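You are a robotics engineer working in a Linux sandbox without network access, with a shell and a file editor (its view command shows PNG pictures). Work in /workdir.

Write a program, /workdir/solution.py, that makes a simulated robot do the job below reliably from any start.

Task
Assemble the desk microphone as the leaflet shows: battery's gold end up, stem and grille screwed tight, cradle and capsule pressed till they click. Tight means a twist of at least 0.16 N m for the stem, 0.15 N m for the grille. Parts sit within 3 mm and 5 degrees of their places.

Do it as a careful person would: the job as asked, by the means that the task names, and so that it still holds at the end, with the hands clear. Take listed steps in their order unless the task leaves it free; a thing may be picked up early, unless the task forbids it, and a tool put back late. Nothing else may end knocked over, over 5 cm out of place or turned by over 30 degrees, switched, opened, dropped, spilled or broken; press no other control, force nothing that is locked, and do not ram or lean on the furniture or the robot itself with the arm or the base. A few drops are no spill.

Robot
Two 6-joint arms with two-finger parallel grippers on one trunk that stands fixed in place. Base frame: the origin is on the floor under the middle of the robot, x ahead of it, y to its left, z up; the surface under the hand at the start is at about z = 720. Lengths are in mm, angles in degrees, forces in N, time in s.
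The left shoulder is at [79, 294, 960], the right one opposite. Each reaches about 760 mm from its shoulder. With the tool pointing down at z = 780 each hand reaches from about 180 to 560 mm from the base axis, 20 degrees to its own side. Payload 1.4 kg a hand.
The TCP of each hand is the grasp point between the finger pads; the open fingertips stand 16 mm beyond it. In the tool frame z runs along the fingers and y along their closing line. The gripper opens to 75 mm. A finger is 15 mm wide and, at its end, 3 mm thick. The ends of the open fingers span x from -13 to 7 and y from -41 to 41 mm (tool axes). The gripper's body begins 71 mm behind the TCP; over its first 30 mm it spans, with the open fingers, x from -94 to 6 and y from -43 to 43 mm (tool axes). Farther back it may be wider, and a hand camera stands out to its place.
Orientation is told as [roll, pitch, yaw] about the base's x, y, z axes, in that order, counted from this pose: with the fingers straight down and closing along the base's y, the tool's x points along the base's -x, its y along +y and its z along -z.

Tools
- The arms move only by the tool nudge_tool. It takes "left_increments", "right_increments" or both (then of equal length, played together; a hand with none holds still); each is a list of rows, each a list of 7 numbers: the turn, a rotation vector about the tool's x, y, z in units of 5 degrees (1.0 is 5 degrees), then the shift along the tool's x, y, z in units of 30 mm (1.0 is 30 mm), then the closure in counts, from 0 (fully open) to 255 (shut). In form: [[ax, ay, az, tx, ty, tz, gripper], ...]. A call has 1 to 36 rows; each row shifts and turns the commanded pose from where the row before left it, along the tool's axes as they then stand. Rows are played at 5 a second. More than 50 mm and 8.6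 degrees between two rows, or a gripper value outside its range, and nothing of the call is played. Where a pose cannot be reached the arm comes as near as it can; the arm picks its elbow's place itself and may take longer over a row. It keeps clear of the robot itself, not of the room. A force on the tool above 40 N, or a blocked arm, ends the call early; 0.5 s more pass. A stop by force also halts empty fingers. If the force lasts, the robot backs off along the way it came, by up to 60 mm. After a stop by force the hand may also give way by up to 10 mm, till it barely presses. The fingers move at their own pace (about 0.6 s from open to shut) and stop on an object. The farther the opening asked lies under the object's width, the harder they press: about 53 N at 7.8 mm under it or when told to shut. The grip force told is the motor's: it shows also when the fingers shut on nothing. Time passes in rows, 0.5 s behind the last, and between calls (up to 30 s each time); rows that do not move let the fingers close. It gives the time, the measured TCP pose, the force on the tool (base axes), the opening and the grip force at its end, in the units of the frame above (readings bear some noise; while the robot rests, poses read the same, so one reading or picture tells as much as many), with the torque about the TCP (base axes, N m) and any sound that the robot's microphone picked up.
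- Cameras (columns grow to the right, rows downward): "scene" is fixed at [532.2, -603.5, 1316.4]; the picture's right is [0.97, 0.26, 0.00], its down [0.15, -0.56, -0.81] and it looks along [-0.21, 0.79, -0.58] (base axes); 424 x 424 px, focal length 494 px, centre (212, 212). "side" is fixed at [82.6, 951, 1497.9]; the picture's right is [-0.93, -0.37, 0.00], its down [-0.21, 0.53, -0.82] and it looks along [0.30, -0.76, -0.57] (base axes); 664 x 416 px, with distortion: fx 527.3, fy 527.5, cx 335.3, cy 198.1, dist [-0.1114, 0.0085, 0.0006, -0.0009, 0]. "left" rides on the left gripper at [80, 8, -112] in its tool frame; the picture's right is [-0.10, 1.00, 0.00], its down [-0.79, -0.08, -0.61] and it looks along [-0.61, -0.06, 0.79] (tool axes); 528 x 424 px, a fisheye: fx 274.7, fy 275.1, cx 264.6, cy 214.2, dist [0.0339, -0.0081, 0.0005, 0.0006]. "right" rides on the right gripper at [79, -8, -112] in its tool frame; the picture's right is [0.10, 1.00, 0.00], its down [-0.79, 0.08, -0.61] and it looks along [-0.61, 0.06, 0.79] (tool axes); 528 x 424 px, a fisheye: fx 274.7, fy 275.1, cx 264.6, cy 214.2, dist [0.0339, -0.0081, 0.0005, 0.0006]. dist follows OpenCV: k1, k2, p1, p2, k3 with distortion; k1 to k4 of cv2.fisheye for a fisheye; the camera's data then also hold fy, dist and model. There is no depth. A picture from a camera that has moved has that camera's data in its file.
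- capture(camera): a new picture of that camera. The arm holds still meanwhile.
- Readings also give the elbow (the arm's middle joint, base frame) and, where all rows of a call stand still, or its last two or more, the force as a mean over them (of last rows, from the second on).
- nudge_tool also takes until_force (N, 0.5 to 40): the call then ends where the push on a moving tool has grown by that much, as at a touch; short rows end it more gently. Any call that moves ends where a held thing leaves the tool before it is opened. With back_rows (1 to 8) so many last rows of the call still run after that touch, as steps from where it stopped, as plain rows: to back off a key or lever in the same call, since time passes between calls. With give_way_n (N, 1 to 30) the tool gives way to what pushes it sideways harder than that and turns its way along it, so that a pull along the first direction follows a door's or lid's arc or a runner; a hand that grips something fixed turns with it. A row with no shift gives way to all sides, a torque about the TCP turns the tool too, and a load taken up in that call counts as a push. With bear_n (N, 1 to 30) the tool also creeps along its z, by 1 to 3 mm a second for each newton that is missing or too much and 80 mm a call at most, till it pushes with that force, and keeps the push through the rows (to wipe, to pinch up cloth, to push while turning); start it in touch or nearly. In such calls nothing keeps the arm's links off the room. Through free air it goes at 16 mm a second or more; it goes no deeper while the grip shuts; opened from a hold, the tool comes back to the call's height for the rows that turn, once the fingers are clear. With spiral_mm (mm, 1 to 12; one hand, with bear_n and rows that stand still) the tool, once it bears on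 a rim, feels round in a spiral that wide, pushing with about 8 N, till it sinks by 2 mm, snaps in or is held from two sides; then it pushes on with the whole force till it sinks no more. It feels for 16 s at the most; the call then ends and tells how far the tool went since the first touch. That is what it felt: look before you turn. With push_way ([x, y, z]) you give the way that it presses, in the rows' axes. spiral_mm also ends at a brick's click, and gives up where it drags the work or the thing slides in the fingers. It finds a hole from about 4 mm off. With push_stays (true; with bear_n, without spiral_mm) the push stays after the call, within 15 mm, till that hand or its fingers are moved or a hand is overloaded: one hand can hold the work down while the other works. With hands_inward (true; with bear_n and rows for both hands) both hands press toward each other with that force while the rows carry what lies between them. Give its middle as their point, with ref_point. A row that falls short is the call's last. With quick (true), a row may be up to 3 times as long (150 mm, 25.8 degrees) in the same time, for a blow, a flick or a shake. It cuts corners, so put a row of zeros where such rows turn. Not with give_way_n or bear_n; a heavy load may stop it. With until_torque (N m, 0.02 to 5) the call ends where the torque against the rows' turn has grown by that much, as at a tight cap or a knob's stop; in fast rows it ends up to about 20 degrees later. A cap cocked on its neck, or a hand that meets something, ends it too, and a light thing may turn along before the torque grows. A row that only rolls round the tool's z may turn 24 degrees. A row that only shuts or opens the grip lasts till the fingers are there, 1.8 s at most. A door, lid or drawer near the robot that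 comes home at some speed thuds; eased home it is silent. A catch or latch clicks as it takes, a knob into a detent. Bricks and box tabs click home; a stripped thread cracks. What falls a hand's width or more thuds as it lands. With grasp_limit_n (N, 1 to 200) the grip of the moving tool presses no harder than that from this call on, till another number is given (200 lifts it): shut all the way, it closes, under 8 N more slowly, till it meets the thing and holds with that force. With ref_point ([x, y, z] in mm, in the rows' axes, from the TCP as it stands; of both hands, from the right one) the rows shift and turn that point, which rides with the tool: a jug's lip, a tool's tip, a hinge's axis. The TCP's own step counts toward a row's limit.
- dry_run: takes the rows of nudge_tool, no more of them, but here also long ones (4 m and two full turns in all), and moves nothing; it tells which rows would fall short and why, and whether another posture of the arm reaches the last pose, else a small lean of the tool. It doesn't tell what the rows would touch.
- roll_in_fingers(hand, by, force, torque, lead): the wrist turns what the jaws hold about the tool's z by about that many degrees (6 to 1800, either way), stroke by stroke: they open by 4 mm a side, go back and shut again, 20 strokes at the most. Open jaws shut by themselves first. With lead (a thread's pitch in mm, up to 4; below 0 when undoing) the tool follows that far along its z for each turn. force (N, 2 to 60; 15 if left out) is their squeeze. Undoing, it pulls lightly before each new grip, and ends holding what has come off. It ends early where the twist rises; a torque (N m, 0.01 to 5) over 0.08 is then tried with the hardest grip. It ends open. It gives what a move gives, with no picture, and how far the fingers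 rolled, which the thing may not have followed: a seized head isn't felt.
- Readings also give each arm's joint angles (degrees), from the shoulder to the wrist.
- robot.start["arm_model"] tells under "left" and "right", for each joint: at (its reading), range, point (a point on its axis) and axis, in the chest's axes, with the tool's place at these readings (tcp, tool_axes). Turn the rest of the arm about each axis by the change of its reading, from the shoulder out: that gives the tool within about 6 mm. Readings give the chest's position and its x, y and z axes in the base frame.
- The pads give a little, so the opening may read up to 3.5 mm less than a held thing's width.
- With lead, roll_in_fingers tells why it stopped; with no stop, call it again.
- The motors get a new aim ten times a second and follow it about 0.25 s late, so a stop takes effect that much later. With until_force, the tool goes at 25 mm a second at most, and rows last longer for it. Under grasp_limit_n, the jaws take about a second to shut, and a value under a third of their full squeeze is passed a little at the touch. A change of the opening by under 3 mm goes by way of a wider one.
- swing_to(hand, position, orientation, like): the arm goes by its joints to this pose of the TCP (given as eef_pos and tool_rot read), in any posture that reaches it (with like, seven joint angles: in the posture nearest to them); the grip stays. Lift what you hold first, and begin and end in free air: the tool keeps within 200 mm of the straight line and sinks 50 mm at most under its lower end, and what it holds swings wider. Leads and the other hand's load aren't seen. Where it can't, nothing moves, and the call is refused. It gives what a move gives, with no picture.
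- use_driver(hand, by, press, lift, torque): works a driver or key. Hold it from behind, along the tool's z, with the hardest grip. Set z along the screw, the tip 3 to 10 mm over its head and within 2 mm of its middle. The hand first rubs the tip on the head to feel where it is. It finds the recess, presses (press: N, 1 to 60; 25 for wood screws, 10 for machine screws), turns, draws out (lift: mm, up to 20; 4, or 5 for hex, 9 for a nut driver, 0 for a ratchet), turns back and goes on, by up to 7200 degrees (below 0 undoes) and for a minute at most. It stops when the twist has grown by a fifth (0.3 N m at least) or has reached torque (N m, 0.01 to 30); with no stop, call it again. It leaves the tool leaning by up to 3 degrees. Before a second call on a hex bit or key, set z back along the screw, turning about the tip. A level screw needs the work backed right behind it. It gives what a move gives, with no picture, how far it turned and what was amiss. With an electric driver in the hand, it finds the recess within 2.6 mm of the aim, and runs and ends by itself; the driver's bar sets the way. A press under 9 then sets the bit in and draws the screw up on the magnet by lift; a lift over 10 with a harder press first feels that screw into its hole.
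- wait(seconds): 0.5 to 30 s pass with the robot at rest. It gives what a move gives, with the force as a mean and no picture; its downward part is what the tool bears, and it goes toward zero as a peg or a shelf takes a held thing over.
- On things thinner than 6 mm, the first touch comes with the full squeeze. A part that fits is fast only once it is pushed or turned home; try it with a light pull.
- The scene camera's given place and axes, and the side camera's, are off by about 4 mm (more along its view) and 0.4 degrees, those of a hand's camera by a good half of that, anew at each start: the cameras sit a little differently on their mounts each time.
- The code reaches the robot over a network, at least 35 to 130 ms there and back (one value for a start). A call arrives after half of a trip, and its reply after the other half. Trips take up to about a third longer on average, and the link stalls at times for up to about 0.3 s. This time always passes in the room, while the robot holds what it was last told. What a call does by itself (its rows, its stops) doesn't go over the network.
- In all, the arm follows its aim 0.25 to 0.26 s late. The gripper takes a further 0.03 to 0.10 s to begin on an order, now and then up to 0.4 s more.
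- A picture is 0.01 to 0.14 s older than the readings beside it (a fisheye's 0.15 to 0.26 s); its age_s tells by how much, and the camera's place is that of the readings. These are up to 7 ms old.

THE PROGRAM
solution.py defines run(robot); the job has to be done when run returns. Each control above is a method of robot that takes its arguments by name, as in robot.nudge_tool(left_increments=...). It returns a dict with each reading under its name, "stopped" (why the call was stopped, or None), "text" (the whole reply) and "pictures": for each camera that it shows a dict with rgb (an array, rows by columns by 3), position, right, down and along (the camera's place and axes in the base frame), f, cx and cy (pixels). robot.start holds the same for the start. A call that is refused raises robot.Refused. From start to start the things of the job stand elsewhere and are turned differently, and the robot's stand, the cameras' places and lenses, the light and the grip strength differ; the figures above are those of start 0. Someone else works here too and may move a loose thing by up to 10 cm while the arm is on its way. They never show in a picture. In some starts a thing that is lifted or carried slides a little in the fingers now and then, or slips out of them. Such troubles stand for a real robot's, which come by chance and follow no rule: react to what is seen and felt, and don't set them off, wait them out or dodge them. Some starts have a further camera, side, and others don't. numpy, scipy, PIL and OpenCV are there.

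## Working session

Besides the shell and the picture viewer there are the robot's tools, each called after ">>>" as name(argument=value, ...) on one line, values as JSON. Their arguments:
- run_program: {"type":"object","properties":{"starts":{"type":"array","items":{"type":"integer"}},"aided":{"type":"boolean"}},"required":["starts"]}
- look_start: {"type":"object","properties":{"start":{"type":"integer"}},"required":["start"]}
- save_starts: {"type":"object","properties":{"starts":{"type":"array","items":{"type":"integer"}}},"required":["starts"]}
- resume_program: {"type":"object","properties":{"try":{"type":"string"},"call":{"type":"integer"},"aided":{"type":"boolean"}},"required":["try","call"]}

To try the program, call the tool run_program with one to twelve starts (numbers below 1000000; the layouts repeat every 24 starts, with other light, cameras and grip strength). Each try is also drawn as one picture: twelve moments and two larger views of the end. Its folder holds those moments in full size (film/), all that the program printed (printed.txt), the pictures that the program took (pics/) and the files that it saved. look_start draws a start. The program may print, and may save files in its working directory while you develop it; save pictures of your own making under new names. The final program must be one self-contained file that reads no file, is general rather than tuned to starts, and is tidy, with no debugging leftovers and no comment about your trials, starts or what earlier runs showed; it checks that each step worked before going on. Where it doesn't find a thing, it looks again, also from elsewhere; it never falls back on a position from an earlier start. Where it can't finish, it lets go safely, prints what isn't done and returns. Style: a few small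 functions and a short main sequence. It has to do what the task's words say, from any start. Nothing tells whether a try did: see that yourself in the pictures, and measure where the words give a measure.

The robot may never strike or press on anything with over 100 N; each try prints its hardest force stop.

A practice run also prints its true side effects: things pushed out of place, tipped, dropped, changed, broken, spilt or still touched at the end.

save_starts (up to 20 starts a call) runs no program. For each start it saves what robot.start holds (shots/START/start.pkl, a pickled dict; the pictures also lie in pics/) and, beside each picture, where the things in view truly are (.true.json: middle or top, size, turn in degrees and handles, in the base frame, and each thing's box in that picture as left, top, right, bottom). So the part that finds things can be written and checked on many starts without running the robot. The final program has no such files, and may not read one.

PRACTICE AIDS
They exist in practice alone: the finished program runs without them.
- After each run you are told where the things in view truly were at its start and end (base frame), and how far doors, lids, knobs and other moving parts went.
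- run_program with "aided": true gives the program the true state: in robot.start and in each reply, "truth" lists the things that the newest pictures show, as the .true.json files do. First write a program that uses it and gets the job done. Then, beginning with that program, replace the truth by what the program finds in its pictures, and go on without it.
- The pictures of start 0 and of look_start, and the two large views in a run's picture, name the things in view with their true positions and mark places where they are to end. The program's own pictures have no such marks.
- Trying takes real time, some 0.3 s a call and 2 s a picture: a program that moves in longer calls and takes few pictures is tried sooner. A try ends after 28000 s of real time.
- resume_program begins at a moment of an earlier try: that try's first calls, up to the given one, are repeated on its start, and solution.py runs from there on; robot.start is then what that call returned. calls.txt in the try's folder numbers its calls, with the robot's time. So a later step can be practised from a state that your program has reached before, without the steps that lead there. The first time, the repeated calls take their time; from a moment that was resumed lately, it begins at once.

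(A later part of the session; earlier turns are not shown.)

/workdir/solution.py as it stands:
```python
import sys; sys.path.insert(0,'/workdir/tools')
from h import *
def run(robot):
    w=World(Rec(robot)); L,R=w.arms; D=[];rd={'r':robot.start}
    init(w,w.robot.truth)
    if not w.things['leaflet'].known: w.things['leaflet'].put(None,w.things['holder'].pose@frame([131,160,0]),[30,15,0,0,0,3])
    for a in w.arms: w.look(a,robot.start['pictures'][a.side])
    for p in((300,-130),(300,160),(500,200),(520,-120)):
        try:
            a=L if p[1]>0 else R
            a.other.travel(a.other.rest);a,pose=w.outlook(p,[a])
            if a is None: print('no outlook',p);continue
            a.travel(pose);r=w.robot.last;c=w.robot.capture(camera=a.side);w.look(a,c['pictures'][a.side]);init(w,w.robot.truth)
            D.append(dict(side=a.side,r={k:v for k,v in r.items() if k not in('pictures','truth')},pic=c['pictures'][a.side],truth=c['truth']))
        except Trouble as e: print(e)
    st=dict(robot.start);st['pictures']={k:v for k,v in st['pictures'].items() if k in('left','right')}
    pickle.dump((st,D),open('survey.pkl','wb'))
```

View /workdir/view/a.png

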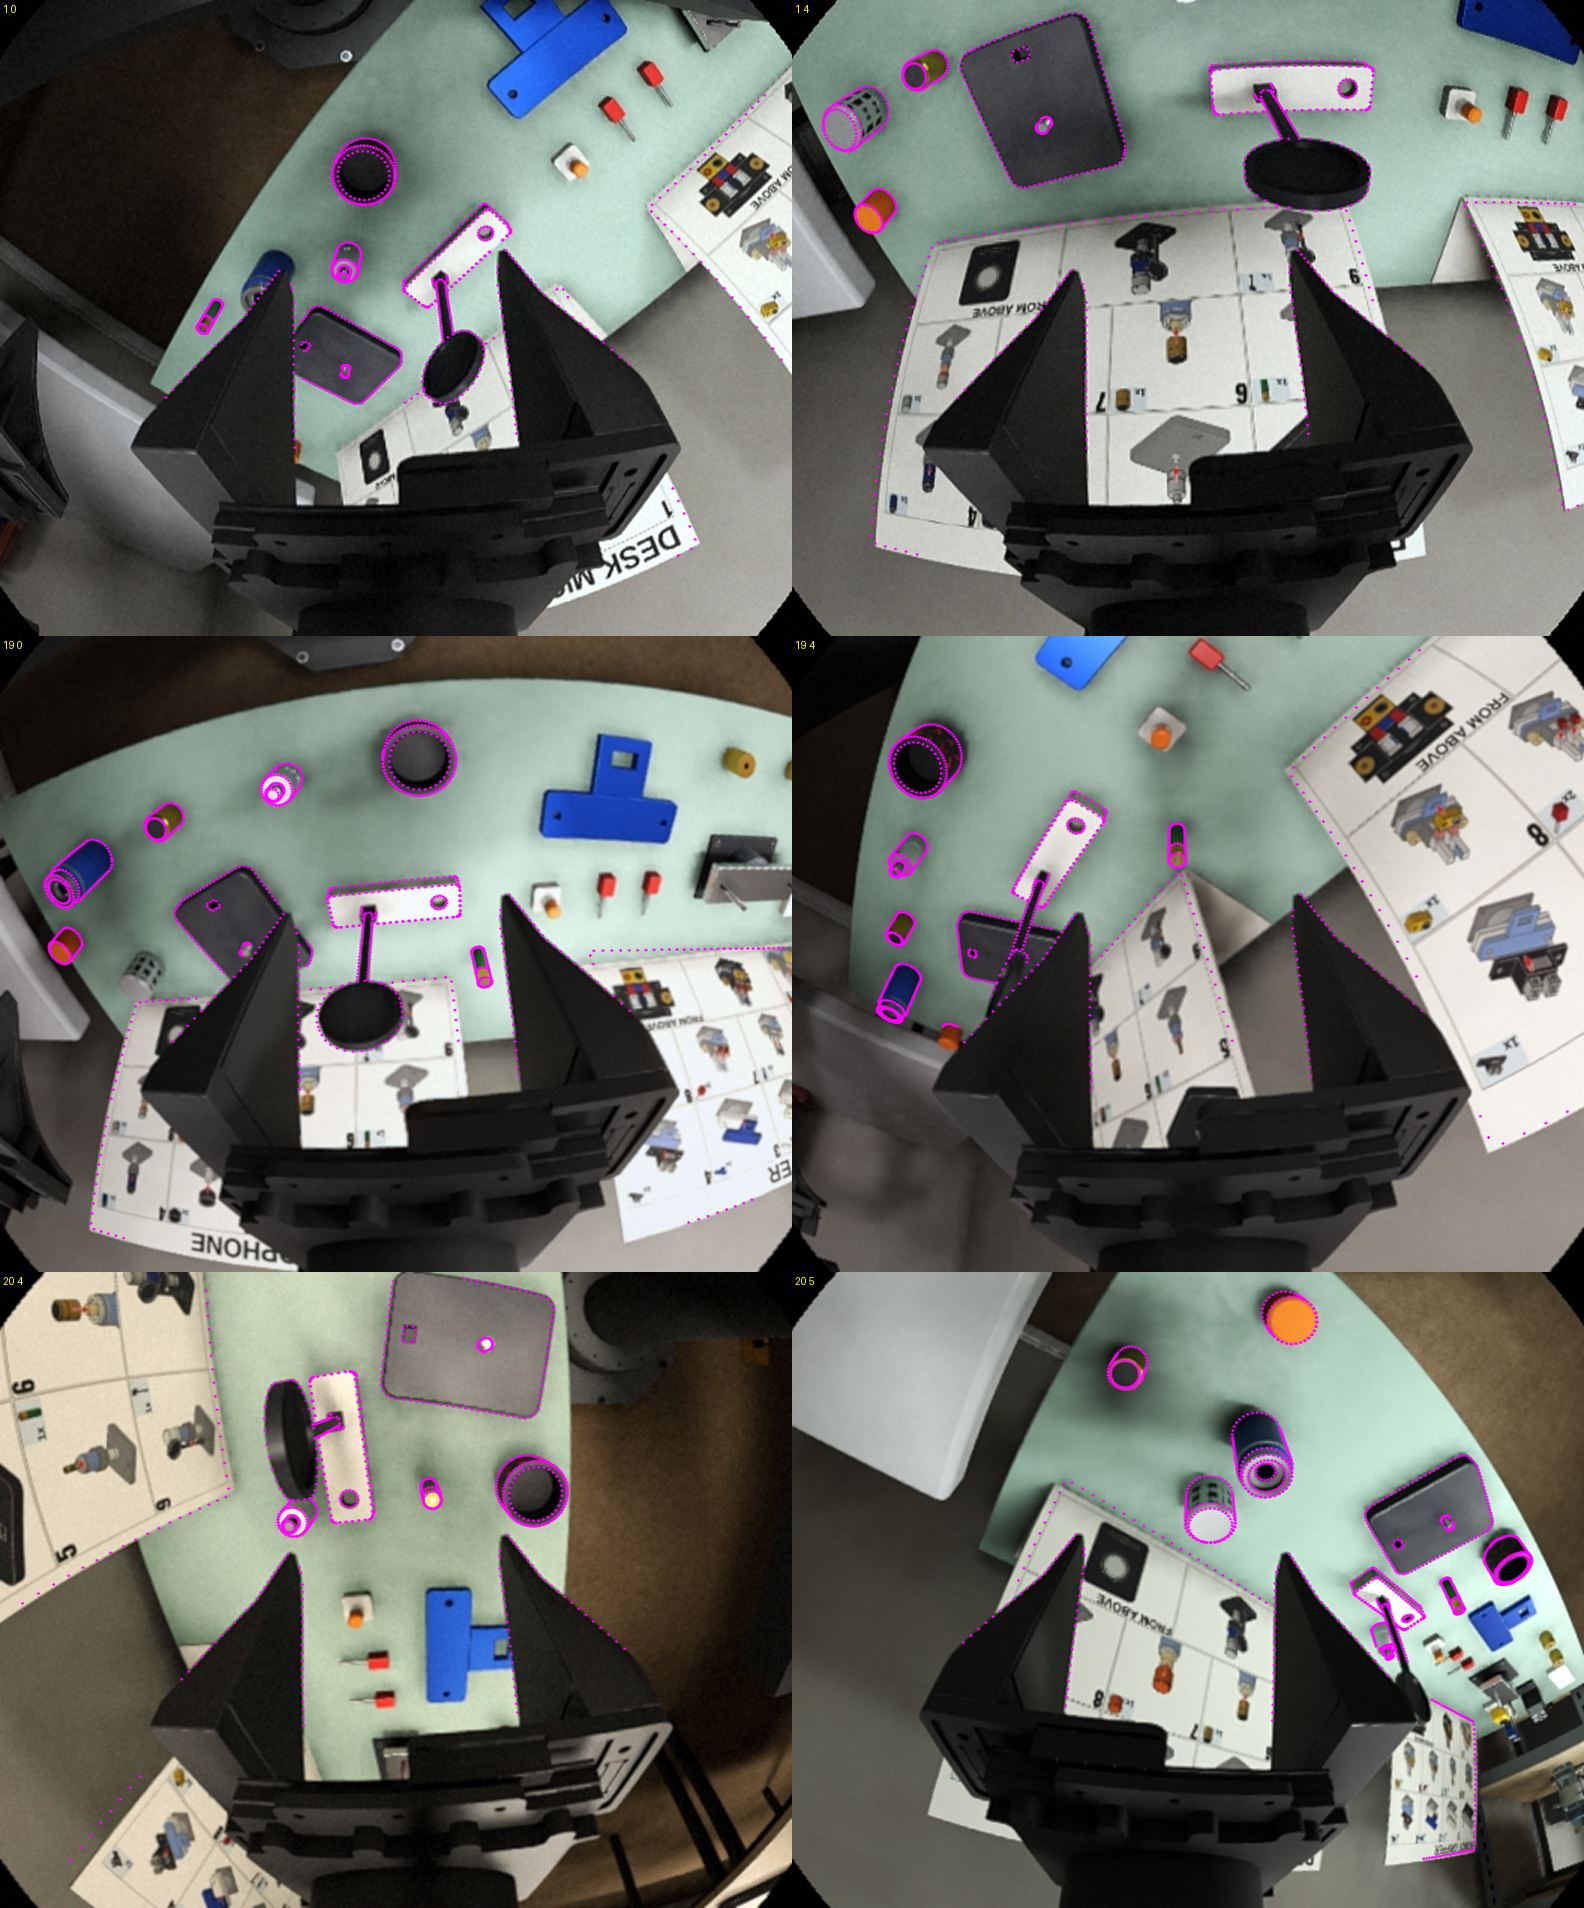

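```bash
cd /workdir; ls src_old; wc -l src_old/* tools/m.py tools/dev.py; cat src_old/d_*.py | sed -n 1,200p; cat tools/m.py; ls runs | head -80
```

```text
a_geom.py
b_vision.py
c_arm.py
d_move.py
  197 src_old/a_geom.py
  204 src_old/b_vision.py
  100 src_old/c_arm.py
  179 src_old/d_move.py
   44 tools/m.py
   29 tools/dev.py
  753 total


def beads(start, end, radius):
    """Balls (x, y, z, radius) that cover a rod."""
    count = int(norm(np.subtract(end, start)) / (1.2 * radius)) + 2
    return [[*point, radius] for point in np.linspace(start, end, count)]


def hand_balls(width):
    """Balls that cover the gripper and its camera, in the tool's frame."""
    balls = beads((-44, 0, -100), (-44, 0, -170), 33) + beads((0, 0, -122), (70, 0, -122), 10)
    for y in (-27, 0, 27):
        balls += beads((-77, y, -85), (-11, y, -85), 20)
    for z, front, back, radius in ((13, -6, 3, 2.5), (8, -9, 3, 3), (2, -13, 3, 3.5), (-6, -18, 3, 4),
                                   (-15, -24, 3, 5), (-27, -30, 1, 7), (-41, -38, -1, 10), (-58, -82, -2, 13)):
        for y in np.array((-1, 1)) * (width / 2 + 0.7 * radius):
            balls += beads((front, y, z), (back, y, z), radius)
    return np.array(balls + [[92, 0, -122, 25]])


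LINK_BALLS = {2: np.array(beads((0, 0, 30), (245, 0, 60), 34)),
              4: np.array([(64, 0, 0, 40), (35, 0, 0, 36), (-10, 0, 0, 36), (0, 0, 74, 42)], float)}
PLATFORM = Shape([box(-100, 160, -450, 450, 780, 858)]
                 + [lathe((75, 858), (75, 1000), centre=(60, y)) for y in (-300, 300)], outlined=False)


def stance(point, heading, pitch=0):
    """The tool's pose at a point, with its fingers swung from straight down toward the heading."""
    return frame(point, np.multiply.outer(heading, Z)) @ spin(Y, -np.asarray(pitch)) @ DOWN


class Arm:
    """Moves one arm to true poses, clear of what is known, and looks through its camera."""

    def __init__(self, robot, side, world):
        self.robot, self.side, self.world = robot, side, world
        self.kin = Kinematics(side, world.estimate, robot.start)
        self.camera = Body("camera", None, world.estimate)
        mounted = inv(self.kin.read) @ camera_pose(robot.start["pictures"][side])
        self.camera.put(self.kin, mounted, [2.3] * 3 + [0.25] * 3)
        self.hand = [Body("hand", shape, world.estimate) for shape in (FINGERS[-1], FINGERS[1], PALM)]
        self.rest = stance((240, 1.35 * self.kin.mount[1], 1000), 0)
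        self.closure, self.held = 0, None
        self.take(robot.start)

    @property
    def pose(self):
        return self.kin.pose

    def reads(self, name):
        return np.array(self.reading[f"{self.side}_{name}"])

    def take(self, reading):
        self.reading = reading
        self.kin.take(reading)
        for body, side in zip(self.hand, (-1, 1, 0)):
            body.put(self.kin, frame(side * self.reads("width") / 2 * Y), [0, 0.3 * abs(side), 0, 0, 0, 0])

    def balls(self, joints, width):
        """Centres and radii of balls that cover the arm and what it holds."""
        frames = self.kin.base @ joint_frames(joints)
        groups = [(6, hand_balls(width)), *LINK_BALLS.items()]
        if self.held:
            groups.append((6, np.pad(carry(self.held.local, self.held.shape.edges[::9, :3]), ((0, 0), (0, 1)))))
        centres = [carry(frames[..., link, :, :], balls[:, :3]) for link, balls in groups]
        return np.concatenate(centres, -2), np.concatenate([balls[:, 3] for _, balls in groups])

    def gaps(self, joints, width, ignored=()):
        """Each ball's distance from the nearest obstacle."""
        centres, radii = self.balls(joints, width)
        gaps = np.minimum(centres[..., 2] - TABLE_Z, PLATFORM.distance(centres) + 8)
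        for body in self.world.bodies:
            if body.known and body is not self.held and body not in ignored:
                gaps = np.minimum(gaps, body.shape.distance(carry(inv(body.pose), centres)))
        for other in self.world.arms:
            if other is not self:
                theirs, sizes = other.balls(other.kin.joints, 75)
                gaps = np.minimum(gaps, (norm(centres[..., None, :] - theirs[sizes > 24]) - 75).min(-1))
        return gaps - radii

    def slack(self, joints):
        """How far the joints are from their limits."""
        read = joints - self.kin.bends(sag_levers(joints))
        return np.minimum(read - LIMITS[:, 0], LIMITS[:, 1] - read).min(-1)

    def room(self, poses, width, ignored=()):
        """How well the arm fits at these poses: 0 is touching or out of reach, 1 is ample."""
        joints = self.kin.solve(poses)
        room = (self.slack(joints) / 16).clip(0, 1)
        reached = room > 0
        if reached.any():
            gaps = self.gaps(joints[reached], width, ignored)
            ample = np.full(gaps.shape[-1], 30.0)
            hand = hand_balls(width)
            ample[:len(hand)] = np.interp(-hand[:, 2], (-13, 60, 120), (6, 20, 30))
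            room[reached] = np.minimum(room[reached], (gaps / ample).min(-1))
        return room

    def play(self, steps, **options):
        """Plays steps, each a pose in the frame of the one before."""
        rows = [[*turn_of(step) / 5, *step[:3, 3] / 30, self.closure] for step in steps]
        reply = self.robot.nudge_tool(**{f"{self.side}_increments": np.array(rows).tolist()}, **options)
        self.take(reply)
        return reply

    def follow(self, joints, **options):
        """Goes through true joint angles, a row for each."""
        poses = np.array([self.kin.read, *self.kin.readings_at(joints)[1]])
        steps = inv(poses[:-1]) @ poses[1:]
        for first in range(0, len(steps), 36):
            reply = self.play(steps[first:first + 36], **options)
            if reply["stopped"]:
                break
        return reply

    def line(self, goal, pace=12, **options):
        way = inv(self.pose) @ goal
        count = int(max(norm(way[:3, 3]) / pace, norm(turn_of(way)) / 5)) + 1
        return self.follow(self.kin.solve(between(self.pose, goal, np.arange(1, count + 1) / count)), **options)

    def settle(self, goal, tolerance=1.0, tries=4):
        """Moves to a near pose and makes up for the joints' friction."""
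        for _ in range(tries):
            miss = inv(goal) @ self.pose
            if norm(miss[:3, 3]) < tolerance and norm(turn_of(miss)) < 0.6 * tolerance:
                break
            self.line(goal)

    def leg(self, start, end, pace):
        """Joint angles from start to end, setting off and arriving gently."""
        poses = joint_frames(np.linspace(start, end, 6))[:, 6]
        steps = inv(poses[:-1]) @ poses[1:]
        count = int(7.9 * max(norm(steps[:, :3, 3]).max(), 6 * norm(turn_of(steps)).max()) / pace) + 2
        return start + np.outer(np.sin(np.arange(1, count + 1) * np.pi / 2 / count) ** 2, end - start)

    def way_to(self, goal, margin, detours):
        """The corners of a short way to the goal, in joint angles, or None."""
        ends, width = self.kin.solve(np.array([self.pose, goal])), self.reads("width")
        places, leasts = self.balls(ends, width)[0], self.gaps(ends, width)

        def clear(start, end):
            joints = self.leg(start, end, 22)
            gone = norm(self.balls(joints, width)[0][:, None] - places)
            needed = np.minimum(leasts.min(1)[:, None] - 2 + 0.01 * margin * gone, margin).min(1)
            return (self.gaps(joints, width) > needed).all()

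        def near(pose, end):
            inward = (self.kin.mount - pose[:3, 3]) * (1, 1, 0)
            shifts = RANDOM.uniform((-0.05, 0), (0.4, 260), (detours, 2)) @ np.array([inward, Z])
            shifts += RANDOM.normal(0, 0.15, (detours, 3)) * norm(shifts)[:, None]
            poses = frame(shifts) @ pose @ frame(np.outer(RANDOM.uniform(-40, 0, detours), Z))
            joints = self.kin.solve(poses @ spin(Y, RANDOM.normal(0, 0.08, detours) * norm(shifts)))
            return [end] + [via for via in joints[self.slack(joints) > 4] if clear(end, via)]

        ways = [np.array([ends[0], out, back, ends[1]])
                for out, back in itertools.product(near(self.pose, ends[0]), near(goal, ends[1]))]
        ways.sort(key=lambda way: norm(np.diff(way, axis=0) * (4, 4, 3, 2, 2, 1)).sum())
        return next((way for way in ways[:40] + ways[40::len(ways) // 150 + 1] if clear(*way[1:3])), None)

    def travel(self, goal):
        """Goes to a pose by a way that keeps clear of everything."""
        for margin, detours in ((25, 0), (25, 25), (18, 60), (8, 120)):
            way = self.way_to(goal, margin, detours)
            if way is not None:
                legs = [self.leg(*ends, 36) for ends in zip(way, way[1:]) if norm(ends[1] - ends[0]) > 0]
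                stopped = self.follow(np.vstack(legs))["stopped"] if legs else None
                if stopped:
                    raise Trouble(f"the {self.side} arm was {stopped}")
                return self.settle(goal, 2.0, 2)
        raise Trouble(f"the {self.side} arm has no clear way")

    def set_grip(self, width, **options):
        self.closure = float(np.clip(255 * (1 - width / 75), 0, 255))
        return self.play([np.eye(4)], **options)

    def look(self):
        picture = Picture(self.robot.capture(camera=self.side)["pictures"][self.side])
        bodies = self.hand + [body for body in self.world.bodies if body.known]
        return picture, absorb(self.world.estimate, self.camera, picture, bodies)
from h import *
YAWS=np.arange(0,360,10.)
def smooth(r): return r+.05*np.roll(r,1)+.05*np.roll(r,-1)+.05*np.roll(r,2)+.05*np.roll(r,-2)
def pick(w,a,n,h,wd,force,pitch=0,yaws=YAWS,kind=0):
    b=w.p[n];G=stance(h*Z,kind,pitch)
    for o in w.arms:
        if o is not a: o.travel(o.rest)
    c=b.pose@spin(Z,yaws)@G; room=np.minimum(a.room(c,wd+20,[b]),a.room(c@frame(-40*Z),wd+20,[b]))
    y=yaws[smooth(room).argmax()];print(n,'room',room.max())
    goal=lambda: b.pose@spin(Z,y)@G
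    a.set_grip(wd+20);a.travel(goal()@frame(-40*Z));w.look(a,n+'_hover')
    for d in(25,12): a.line(goal()@frame(-d*Z))
    w.look(a,n+'_at')
    for d in(5,0): a.line(goal()@frame(-d*Z))
    a.set_grip(0,grasp_limit_n=force);st(a,'shut');print('   miss',(inv(goal())@a.pose)[:3,3],turn_of(inv(goal())@a.pose))
    l=inv(a.pose)@b.pose@spin(Z,y);l[1,3]=0;b.put(a.kin,l,np.zeros(6));b.slacken([.8,.3,.6,.3,.3,.3]);a.held=b
    a.line(raised(a.pose,30));w.look(a,n+'_held');print('in hand',(l@inv(b.local))[:3,3],turn_of(l@inv(b.local)),tr(w,n))
def over(w,a,n,z,wd,yaws=YAWS,at=STUD):
    b=a.held;f=w.p['foot']
    seat=lambda y,z: f.pose@frame([0,at,z])@spin(Z,y)@inv(b.local)
    a.held=None;room=a.room(seat(yaws,z),wd+14,[b]);a.held=b
    y=yaws[smooth(room).argmax()];print('room',room.max())
    a.travel(seat(y,z+36));w.look(a,n+'_over');E=[]
    for d in(24,15,10,6,3):
        a.line(seat(y,z+d));E.append((inv(f.pose@frame([0,at,z+d]))@b.pose)[:3,3])
        if d in(15,6): w.look(a,n+'_near')
    print('  err',*E);print('  truth',tr(w,n),'est',b.pose[:3,3],'aim',(f.pose@frame([0,at,z]))[:3,3],tr(w,'foot'))
def bear(w,a,force,rows=10,**k):
    r=a.play([np.eye(4)]*rows,bear_n=force,push_way=(a.pose[:3,:3].T@-Z).tolist(),**k);st(a,'bear %d bottom %.1f'%(force,a.held.pose[2,3]-720));return a.held.pose[2,3]-720
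def let(w,a,n,wd,at=STUD):
    b=a.held;z=b.pose[2,3]-720;a.set_grip(wd+14);b.put(w.p['foot'],frame([0,at,z]),[.3,.3,3,0,0,0]);a.held=None
    a.line(raised(a.pose,35));w.look(a,n+'_done');print('DONE',n,tr(w,n),w.robot.truth[NAMES[n]]['foot_top_z'],b.local[:3,3])
def screw(w,R,n,h,wd,y0,y1):
    P=w.p
    c=lambda y,z: R.kin.solve(stance((P['foot'].pose@frame([0,STUD,z]))[:3,3],y))
    R.travel(stance(P[n].pose[:3,3]+(h+40)*Z,y0));R.line(stance(P[n].pose[:3,3]+h*Z,y0))
    for k in range(16):
        z=P[n].local[2,3]+h
        R.follow(c([y0],z));R.set_grip(0,grasp_limit_n=30)
        r=R.follow(c(np.linspace(y0,y1,22)[1:],R.pose[2,3]-720),bear_n=4,until_torque=.2);T=R.reads('torque')[2]
        if n=='grille': w.robot.capture(camera=R.side);print(k,T,tr(w,n),tr(w,'body'),tr(w,'cradle')[1],tr(w,'foot')[1],extra(r))
        if r['stopped']: break
        R.set_grip(wd+14);R.follow(c(np.linspace(y1,y0,22),z));P[n].local[2,3]-=.6
    print('strokes',k+1)
002_start1
004_start7
005_start18
005_start23
005_start4
006_start23
007_start23
008_start23
009_start23
010_start23
011_start23
012_start23
013_start23
014_start23
015_start23
016_start23
017_start23
018_start23
019_start23
020_start23
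021_start23
022_start23
023_start23
024_start24
024_start25
024_start26
025_start25
026_start24
026_start26
026_start27
026_start28
026_start29
026_start30
026_start31
026_start32
026_start33
026_start34
026_start35
026_start36
027_start37
027_start38
027_start39
027_start40
027_start41
027_start42
027_start43
027_start44
027_start45
027_start46
027_start47
```

```bash
cd /workdir; for d in $(ls -d runs/0[01]* runs/02[0-4]*); do echo $d $(ls $d | tr '\n' ' ' | cut -c1-120); done | head -50
```

```text
runs/002_start1 pics
runs/004_start7 calls.txt film film.png pics printed.txt solution.py
runs/005_start18 calls.txt data film film.png pics poses.pkl poses2.pkl printed.txt solution.py
runs/005_start23 calls.txt data film film.png pics poses.pkl poses2.pkl printed.txt solution.py
runs/005_start4 calls.txt data film film.png pics poses.pkl poses2.pkl printed.txt solution.py
runs/006_start23 calls.txt film film.png o00_.png o01_.png o02_.png o03_.png o04_.png o05_hover.png o06_hover2.png o07_at.png o08_held.pn
runs/007_start23 calls.txt film film.png pics printed.txt solution.py
runs/008_start23 calls.txt film film.png o13_on.png pics printed.txt solution.py
runs/009_start23 calls.txt film film.png pics printed.txt solution.py
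runs/010_start23 calls.txt film film.png pics printed.txt solution.py
runs/011_start23 calls.txt film film.png pics printed.txt solution.py
runs/012_start23 calls.txt film film.png o00_.png o01_.png o02_.png o03_stem_hover.png o04_stem_at.png o05_stem_held.png o06_stem_over.pn
runs/013_start23 calls.txt film film.png o00_.png o01_.png o02_.png o03_stem_hover.png o04_stem_at.png o05_stem_held.png o06_stem_over.pn
runs/014_start23 calls.txt film film.png o18_body_hover.png o19_body_at.png o20_body_held.png o21_body_over.png o22_body_near.png o23_bod
runs/015_start23 calls.txt film film.png pics printed.txt solution.py
runs/016_start23 calls.txt film film.png o32_capsule_hover.png o33_capsule_at.png o34_capsule_held.png o35_capsule_over.png o36_capsule_n
runs/017_start23 calls.txt film film.png pics printed.txt solution.py
runs/018_start23 calls.txt film film.png o53_hold.png o54_hold.png o55_hold.png o56_held.png pics printed.txt solution.py
runs/019_start23 calls.txt film film.png o53_hold.png o54_hold.png o55_hold.png o56_held.png o57_top.png o58_top.png pics printed.txt sol
runs/020_start23 calls.txt film film.png o57_hold.png o58_hold.png o59_held.png o60_top.png o61_top.png pics printed.txt solution.py
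runs/021_start23 calls.txt film film.png pics printed.txt solution.py
runs/022_start23 calls.txt film film.png o53_sh.png o54_sh.png o55_sh.png o56_held.png o57_over.png o58_near.png o59_near.png o60_near.pn
runs/023_start23 calls.txt film film.png o38_top.png o39_top.png pics printed.txt solution.py
runs/024_start24 calls.txt film film.png pics printed.txt solution.py
runs/024_start25 calls.txt film film.png pics printed.txt solution.py
runs/024_start26 calls.txt film film.png pics printed.txt solution.py
```

```bash
cd /workdir; for r in 013 017 020 023; do echo ==== $r; cat runs/${r}_start23/solution.py | cut -c1-220; cut -c1-200 runs/${r}_start23/printed.txt | grep -v '^  look' | tail -32; done
```

```text
==== 013
import sys; sys.path.insert(0,'/workdir/tools')
from m import *
def run(robot):
    w=W(robot); w.init(); L,R=w.arms; P=w.p
    w.look(L);w.look(R);L.travel(L.rest);w.look(L)
    pick(w,R,'stem',26,26,30,-15);over(w,R,'stem',30,26)
    if bear(w,R,5)>26: return
    let(w,R,'stem',26);screw(w,R,'stem',26,26,100,-60)
    R.set_grip(0,grasp_limit_n=200);R.play([spin(Z,3)]*6,bear_n=15);st(R,'tight');R.set_grip(40);R.line(raised(R.pose,60))
    P['stem'].put(P['foot'],frame([0,STUD,18]),[.2,.2,.5,0,0,0]);w.look(R,'stem');print(tr(w,'stem'))
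    pick(w,L,'cradle',28,54,200);over(w,L,'cradle',66,54);w.save('c')
    for f in(5,10,15,20,25,30): z=bear(w,L,f)
    if z>60: return
    let(w,L,'cradle',54);w.save('d')
stem room 1.0
shut t 19.9 pos [ 253.95 -109.56  745.25] F [0.1, 1.2, -1.3] T [0.04, 0.01, 0.04] w 25.0 g 26.0 []
   miss [ 0.51 -0.72  0.92] [ 0.13 -0.17 -0.  ]
in hand [ 0.36 -0.13  0.33] [-0.07 -0.06 -0.01] ([253.0, -111.0, 770.0], -70.0, 1)
room 1.0
  err [ 0.86 -0.94  1.02] [-1.52 -0.19  0.53] [ 1.22  0.85 -0.49] [0.34 0.88 0.94] [ 0.19  0.09 -1.4 ]
  truth ([355.0, 5.0, 775.0], -9.0, 0) est [355.9    5.07 751.6 ] aim [355.96   4.87 750.  ] ([367.0, 3.0, 735.0], 83.0, 0)
bear 5 bottom 24.4 t 36.3 pos [357.38   4.1  769.13] F [-3.4, -4.1, 6.1] T [0.13, 0.09, 0.06] w 25.0 g 25.4 []
DONE stem ([356.0, 5.0, 768.0], -9.0, 0) [744.0, 792.0] [ 0.04 11.39 24.66]
  [81] STOP stopped in row 5 (right hand): the torque grew by the amount asked; the commanded pose is now the measured one
strokes 10
tight t 176.0 pos [356.32   4.91 762.77] F [-2.2, -2.6, 10.3] T [-0.03, 0.15, 0.59] w 24.8 g 54.4 []
([355.0, 5.0, 762.0], -10.0, 0)
cradle room 0.888824617924218
shut t 199.0 pos [339.85 223.08 747.69] F [-1.0, 0.5, 1.1] T [0.04, -0.01, 0.03] w 52.8 g 55.0 []
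   miss [1.61 0.62 0.31] [-0.34  0.37  0.57]
in hand [0.22 0.18 0.64] [0.13 0.19 0.01] ([340.0, 224.0, 768.0], -11.0, 1)
room 1.0
  err [-0.36 -1.26  0.3 ] [ 0.78  0.16 -0.79] [-0.27 -0.19 -0.21] [-0.34 -0.18  0.58] [ 0.85 -0.26  0.41]
  truth ([357.0, 6.0, 810.0], -118.0, 1) est [356.24   5.73 789.41] aim [355.87   4.92 786.  ] ([367.0, 4.0, 735.0], 81.0, 0)
saved c call 112
bear 5 bottom 54.3 t 220.7 pos [354.55   6.29 801.35] F [-0.9, 0.5, 2.6] T [-0.11, 0.0, 0.0] w 52.8 g 54.8 ['heard: snap']
bear 10 bottom 53.2 t 223.2 pos [354.84   6.26 800.26] F [-0.8, 0.4, 8.5] T [-0.16, 0.06, -0.01] w 52.8 g 54.9 []
bear 15 bottom 51.8 t 225.8 pos [354.65   5.84 798.88] F [-1.9, 2.6, 15.1] T [-0.06, 0.1, -0.04] w 52.8 g 54.5 []
bear 20 bottom 51.0 t 228.3 pos [354.7    5.65 798.1 ] F [-4.6, 3.7, 19.8] T [-0.19, 0.04, -0.01] w 52.8 g 55.0 []
bear 25 bottom 50.3 t 230.9 pos [354.75   5.66 797.31] F [-5.3, 4.2, 23.7] T [-0.09, 0.12, -0.03] w 52.8 g 54.8 []
bear 30 bottom 49.3 t 233.4 pos [355.03   5.32 796.37] F [-4.0, 3.6, 28.4] T [-0.04, 0.08, -0.05] w 52.8 g 54.8 []
DONE cradle ([355.0, 5.0, 795.0], -118.0, 0) [774.0, 815.0] [ 0.23 12.27 53.6 ]
saved d call 121
==== 017
import sys; sys.path.insert(0,'/workdir/tools')
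from m import *
def run(robot):
    w=restore('m',robot); L,R=w.arms; P=w.p
    c=lambda y,z: R.kin.solve(stance((P['foot'].pose@frame([0,STUD,z]))[:3,3],y))
    def rep(tag):
        w.robot.capture(camera='right');g,b,cr=[tr(w,n)[1] for n in('grille','body','cradle')]
        print(tag,'T',R.reads('torque'),'F',R.reads('force'),'g-b',(g-b)%360,'body',b,'cradle',cr,'foot',tr(w,'foot'),extra(R.reading))
    R.follow(c([100],162));rep('open')
    R.follow(c(np.linspace(100,80,6)[1:],162));rep('free turn')
    R.set_grip(0,grasp_limit_n=200);y=80
    for f in(2,10,20,30):
        R.play([np.eye(4)]*8,bear_n=f,push_stays=True);rep('bear')
        R.play([frame(turn=[0,0,3])]*10,bear_n=f);rep(f)
    R.set_grip(60)
open T [-0.06 -0.04  0.06] F [ 6.3  8.3 -0.3] g-b 196.0 body 137.0 cradle -149.0 foot ([367.0, 4.0, 735.0], 81.0, 0) []
free turn T [ 0.02 -0.04  0.05] F [-3.  -1.9 -0.8] g-b 196.0 body 137.0 cradle -149.0 foot ([367.0, 4.0, 735.0], 81.0, 0) []
bear T [ 0.02  0.1  -0.01] F [1.5 1.1 3.8] g-b 196.0 body 137.0 cradle -149.0 foot ([367.0, 4.0, 735.0], 81.0, 0) []
2 T [-0.11  0.13  0.1 ] F [ 0.8 -0.3  5.6] g-b 196.0 body 108.0 cradle -149.0 foot ([367.0, 4.0, 735.0], 81.0, 0) []
bear T [-0.14  0.25  0.08] F [ 2.6  3.4 10. ] g-b 196.0 body 108.0 cradle -149.0 foot ([367.0, 4.0, 735.0], 81.0, 0) []
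10 T [-0.19  0.07  0.08] F [-0.6 -1.6  9.7] g-b 195.0 body 80.0 cradle -154.0 foot ([367.0, 4.0, 735.0], 81.0, 0) []
bear T [-0.47  0.21  0.03] F [ 1.6  0.2 18.5] g-b 194.0 body 80.0 cradle -154.0 foot ([367.0, 4.0, 735.0], 81.0, 0) []
20 T [-0.62  0.05  0.2 ] F [-1.  -4.1 20.4] g-b 183.0 body 63.0 cradle -161.0 foot ([367.0, 4.0, 735.0], 81.0, 0) []
bear T [-0.9   0.11  0.07] F [-1.4 -1.7 27.9] g-b 182.0 body 63.0 cradle -161.0 foot ([367.0, 4.0, 735.0], 81.0, 0) []
30 T [-1.05  0.37  0.18] F [-1.1 -4.5 31.3] g-b 177.0 body 42.0 cradle -170.0 foot ([367.0, 4.0, 735.0], 81.0, 0) []
  [394] STOP stopped in row 1 (right hand): the force on the tool passed its limit at 40 N (the readings are from after the stop); the commanded pose is now the measured one
==== 020
import sys; sys.path.insert(0,'/workdir/tools')
from m import *
def run(robot):
    w=restore('n',robot); L,R=w.arms; P=w.p
    ax=lambda z:(P['foot'].pose@frame([0,STUD,z]))[:3,3]
    c=lambda y,z,p=0: R.kin.solve(stance(ax(z),y,p))
    def rep(tag):
        w.robot.capture(camera='right');g,b,cr=[tr(w,n)[1] for n in('grille','body','cradle')]
        print(tag,'T',R.reads('torque'),'F',R.reads('force'),'LT',L.reads('torque'),'g-b',(g-b)%360,'body',b,'cradle',cr,tr(w,'grille'),extra(R.reading))
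    L.set_grip(60)
    G=lambda d:stance(ax(104),-65,75)@frame([0,0,-d])
    L.line(G(20));w.look(L,'hold');L.line(G(14));L.line(G(11));w.look(L,'hold');print('miss',(inv(G(11))@L.pose)[:3,3])
    L.set_grip(0,grasp_limit_n=200);st(L,'held');w.look(L,'held')
    b,rb=L.balls(L.kin.solve(L.pose),42);ys=np.arange(-70,141,5.)
    a,ra=R.balls(c(ys,174,0),54);print((norm(a[:,:,None]-b)-ra[:,None]-rb).min((1,2)).round())
    y=-25;p=0
    w.arms=[R];R.set_grip(56);R.travel(stance(ax(260),y,p));w.look(R,'top')
    for z in(220,195,180,176,174):R.line(stance(ax(z),y,p))
    w.look(R,'top');R.set_grip(0,grasp_limit_n=200);rep('gripped');w.save('o')
    for k in range(14):
        R.follow(c([y-3*k-3]*2,R.pose[2,3]-720,p),bear_n=3);rep(k)
        if R.reads('torque')[2]>.6: break
    R.set_grip(56);rep('open')
miss [ 0.35  1.88 -1.3 ]
held t 740.7 pos [351.49  16.13 826.76] F [-0.9, 2.0, 1.9] T [0.14, 0.05, 0.01] w 41.2 g 55.3 []
[ 3.  3.  5.  8. 12. 15. 12. 10.  8.  6.  5.  3.  3.  3.  2.  2.  0. -1. -3. -5. -8. -8. -8. -8. -6. -3. -3. -4. -4. -4. -3. -4. -5. -8. -9. -8. -8. -6. -8. -8. -8. -7. -5.]
gripped T [ 0.02 -0.02 -0.04] F [ 0.  -0.8  0.9] LT [0.14 0.05 0.01] g-b 196.0 body 137.0 cradle -149.0 ([356.0, 5.0, 877.0], -27.0, 0) []
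saved o call 410
0 T [-0.18  0.    0.19] F [3.8 2.8 5. ] LT [0.14 0.05 0.01] g-b 195.0 body 137.0 cradle -149.0 ([356.0, 5.0, 877.0], -28.0, 0) []
1 T [-0.24 -0.02  0.24] F [2.7 3.9 4.6] LT [0.14 0.05 0.01] g-b 191.0 body 137.0 cradle -149.0 ([356.0, 5.0, 877.0], -32.0, 0) []
2 T [-0.18 -0.04  0.2 ] F [1.4 1.1 3.9] LT [0.14 0.05 0.01] g-b 188.0 body 137.0 cradle -149.0 ([356.0, 5.0, 877.0], -35.0, 0) []
3 T [-0.1   0.07  0.29] F [2.8 1.4 4.8] LT [0.14 0.05 0.01] g-b 185.0 body 137.0 cradle -149.0 ([356.0, 5.0, 877.0], -38.0, 0) []
4 T [-0.08 -0.04  0.32] F [2.2 1.  4.4] LT [0.14 0.05 0.01] g-b 182.0 body 137.0 cradle -149.0 ([356.0, 5.0, 877.0], -41.0, 0) []
5 T [-0.15 -0.1   0.27] F [1.6 1.  5.5] LT [0.14 0.05 0.01] g-b 179.0 body 137.0 cradle -149.0 ([356.0, 5.0, 877.0], -44.0, 0) []
6 T [-0.17  0.06  0.59] F [2.7 0.2 5. ] LT [0.14 0.05 0.01] g-b 177.0 body 137.0 cradle -149.0 ([355.0, 5.0, 877.0], -46.0, 0) []
7 T [-0.01 -0.12  0.62] F [ 0.3 -1.1  4.7] LT [0.14 0.05 0.01] g-b 177.0 body 134.0 cradle -149.0 ([355.0, 6.0, 877.0], -49.0, 0) []
open T [-0.02  0.02  0.04] F [-1.5 -0.7  2.6] LT [0.14 0.05 0.01] g-b 177.0 body 134.0 cradle -149.0 ([355.0, 6.0, 877.0], -49.0, 0) []
==== 023
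import sys; sys.path.insert(0,'/workdir/tools')
from m import *
def run(robot):
    w=restore('g',robot); L,R=w.arms; P=w.p;a=R;b=a.held
    def rep(): w.robot.capture(camera='right');print('    ',tr(w,'capsule'),tr(w,'body'),tr(w,'battery'))
    for f in(3,4,6): z=bear(w,a,f,7);rep()
    g=a.pose.copy()
    a.set_grip(32);rep()
    b.put(P['foot'],frame([0,STUD,138]),[.3,.3,1,0,0,0]);a.held=None
    a.line(raised(a.pose,30));a.set_grip(0);w.look(a,'top')
    top=(P['foot'].pose@frame([0,STUD,170]))[:3,3];hs=np.arange(0,360,10.)
    cs=stance(top+15.4*Z,hs);h=hs[smooth(a.room(cs,0,[b])).argmax()]
    a.travel(stance(top+45*Z,h));w.look(a,'top')
    for d in(30,24,20):a.line(stance(top+d*Z,h))
    for f in(2,4,6,9,12,16):
        a.play([np.eye(4)]*6,bear_n=f);st(a,f);rep()
    a.line(raised(a.pose,30));rep()
bear 3 bottom 142.4 t 366.7 pos [356.68   6.48 889.92] F [-0.9, -0.4, 0.9] T [-0.03, 0.02, -0.02] w 24.5 g 55.1 []
     ([357.0, 7.0, 878.0], -88.0, 1) ([356.0, 6.0, 827.0], 173.0, 1) ([357.0, 6.0, 851.0], -8.0, 2)
bear 4 bottom 142.1 t 368.7 pos [357.43   8.29 889.6 ] F [-1.7, -1.1, 5.7] T [-0.13, 0.07, -0.06] w 24.5 g 54.8 []
     ([358.0, 9.0, 878.0], -88.0, 2) ([356.0, 7.0, 828.0], 173.0, 3) ([357.0, 8.0, 851.0], -8.0, 4)
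bear 6 bottom 141.8 t 370.7 pos [357.95   9.7  889.3 ] F [-0.7, -1.4, 6.5] T [-0.19, 0.11, -0.03] w 24.5 g 54.9 []
     ([358.0, 10.0, 878.0], -88.0, 2) ([357.0, 7.0, 828.0], 173.0, 5) ([358.0, 9.0, 852.0], -8.0, 6)
     ([355.0, 4.0, 874.0], -87.0, 0) ([355.0, 5.0, 827.0], 174.0, 0) ([355.0, 5.0, 850.0], -9.0, 0)
  [215] heard: snap
2 t 384.7 pos [356.19   4.58 903.69] F [0.4, 2.0, 1.7] T [-0.01, 0.0, -0.01] w 0.0 g 42.0 []
     ([356.0, 6.0, 872.0], -88.0, 0) ([356.0, 6.0, 827.0], 172.0, 0) ([356.0, 5.0, 850.0], -11.0, 0)
4 t 386.5 pos [356.4    4.4  903.23] F [-0.3, -1.5, 2.7] T [-0.05, 0.09, -0.03] w 0.0 g 42.8 []
     ([356.0, 6.0, 872.0], -88.0, 0) ([356.0, 5.0, 827.0], 172.0, 0) ([356.0, 5.0, 850.0], -11.0, 0)
6 t 388.3 pos [356.62   5.01 902.96] F [1.5, 3.1, 8.6] T [-0.04, 0.15, -0.02] w 0.0 g 41.8 []
     ([356.0, 6.0, 872.0], -88.0, 0) ([356.0, 6.0, 827.0], 172.0, 0) ([356.0, 5.0, 850.0], -11.0, 0)
9 t 390.2 pos [357.42   4.72 902.36] F [0.0, 0.2, 10.4] T [0.0, 0.11, 0.01] w 0.0 g 42.4 []
     ([357.0, 6.0, 872.0], -88.0, 1) ([356.0, 6.0, 827.0], 172.0, 1) ([357.0, 5.0, 850.0], -11.0, 1)
12 t 392.0 pos [357.61   4.74 901.91] F [-1.3, 1.6, 12.1] T [-0.06, 0.09, -0.01] w 0.0 g 42.8 []
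     ([357.0, 6.0, 872.0], -88.0, 1) ([356.0, 6.0, 827.0], 172.0, 1) ([357.0, 5.0, 850.0], -11.0, 1)
16 t 393.8 pos [357.1    4.79 901.15] F [-2.2, -0.4, 14.5] T [-0.13, 0.16, 0.01] w 0.0 g 42.4 []
     ([357.0, 6.0, 872.0], -88.0, 1) ([357.0, 6.0, 827.0], 172.0, 1) ([357.0, 5.0, 850.0], -11.0, 1)
     ([356.0, 6.0, 872.0], -88.0, 0) ([356.0, 6.0, 827.0], 172.0, 0) ([356.0, 5.0, 850.0], -11.0, 0)
```

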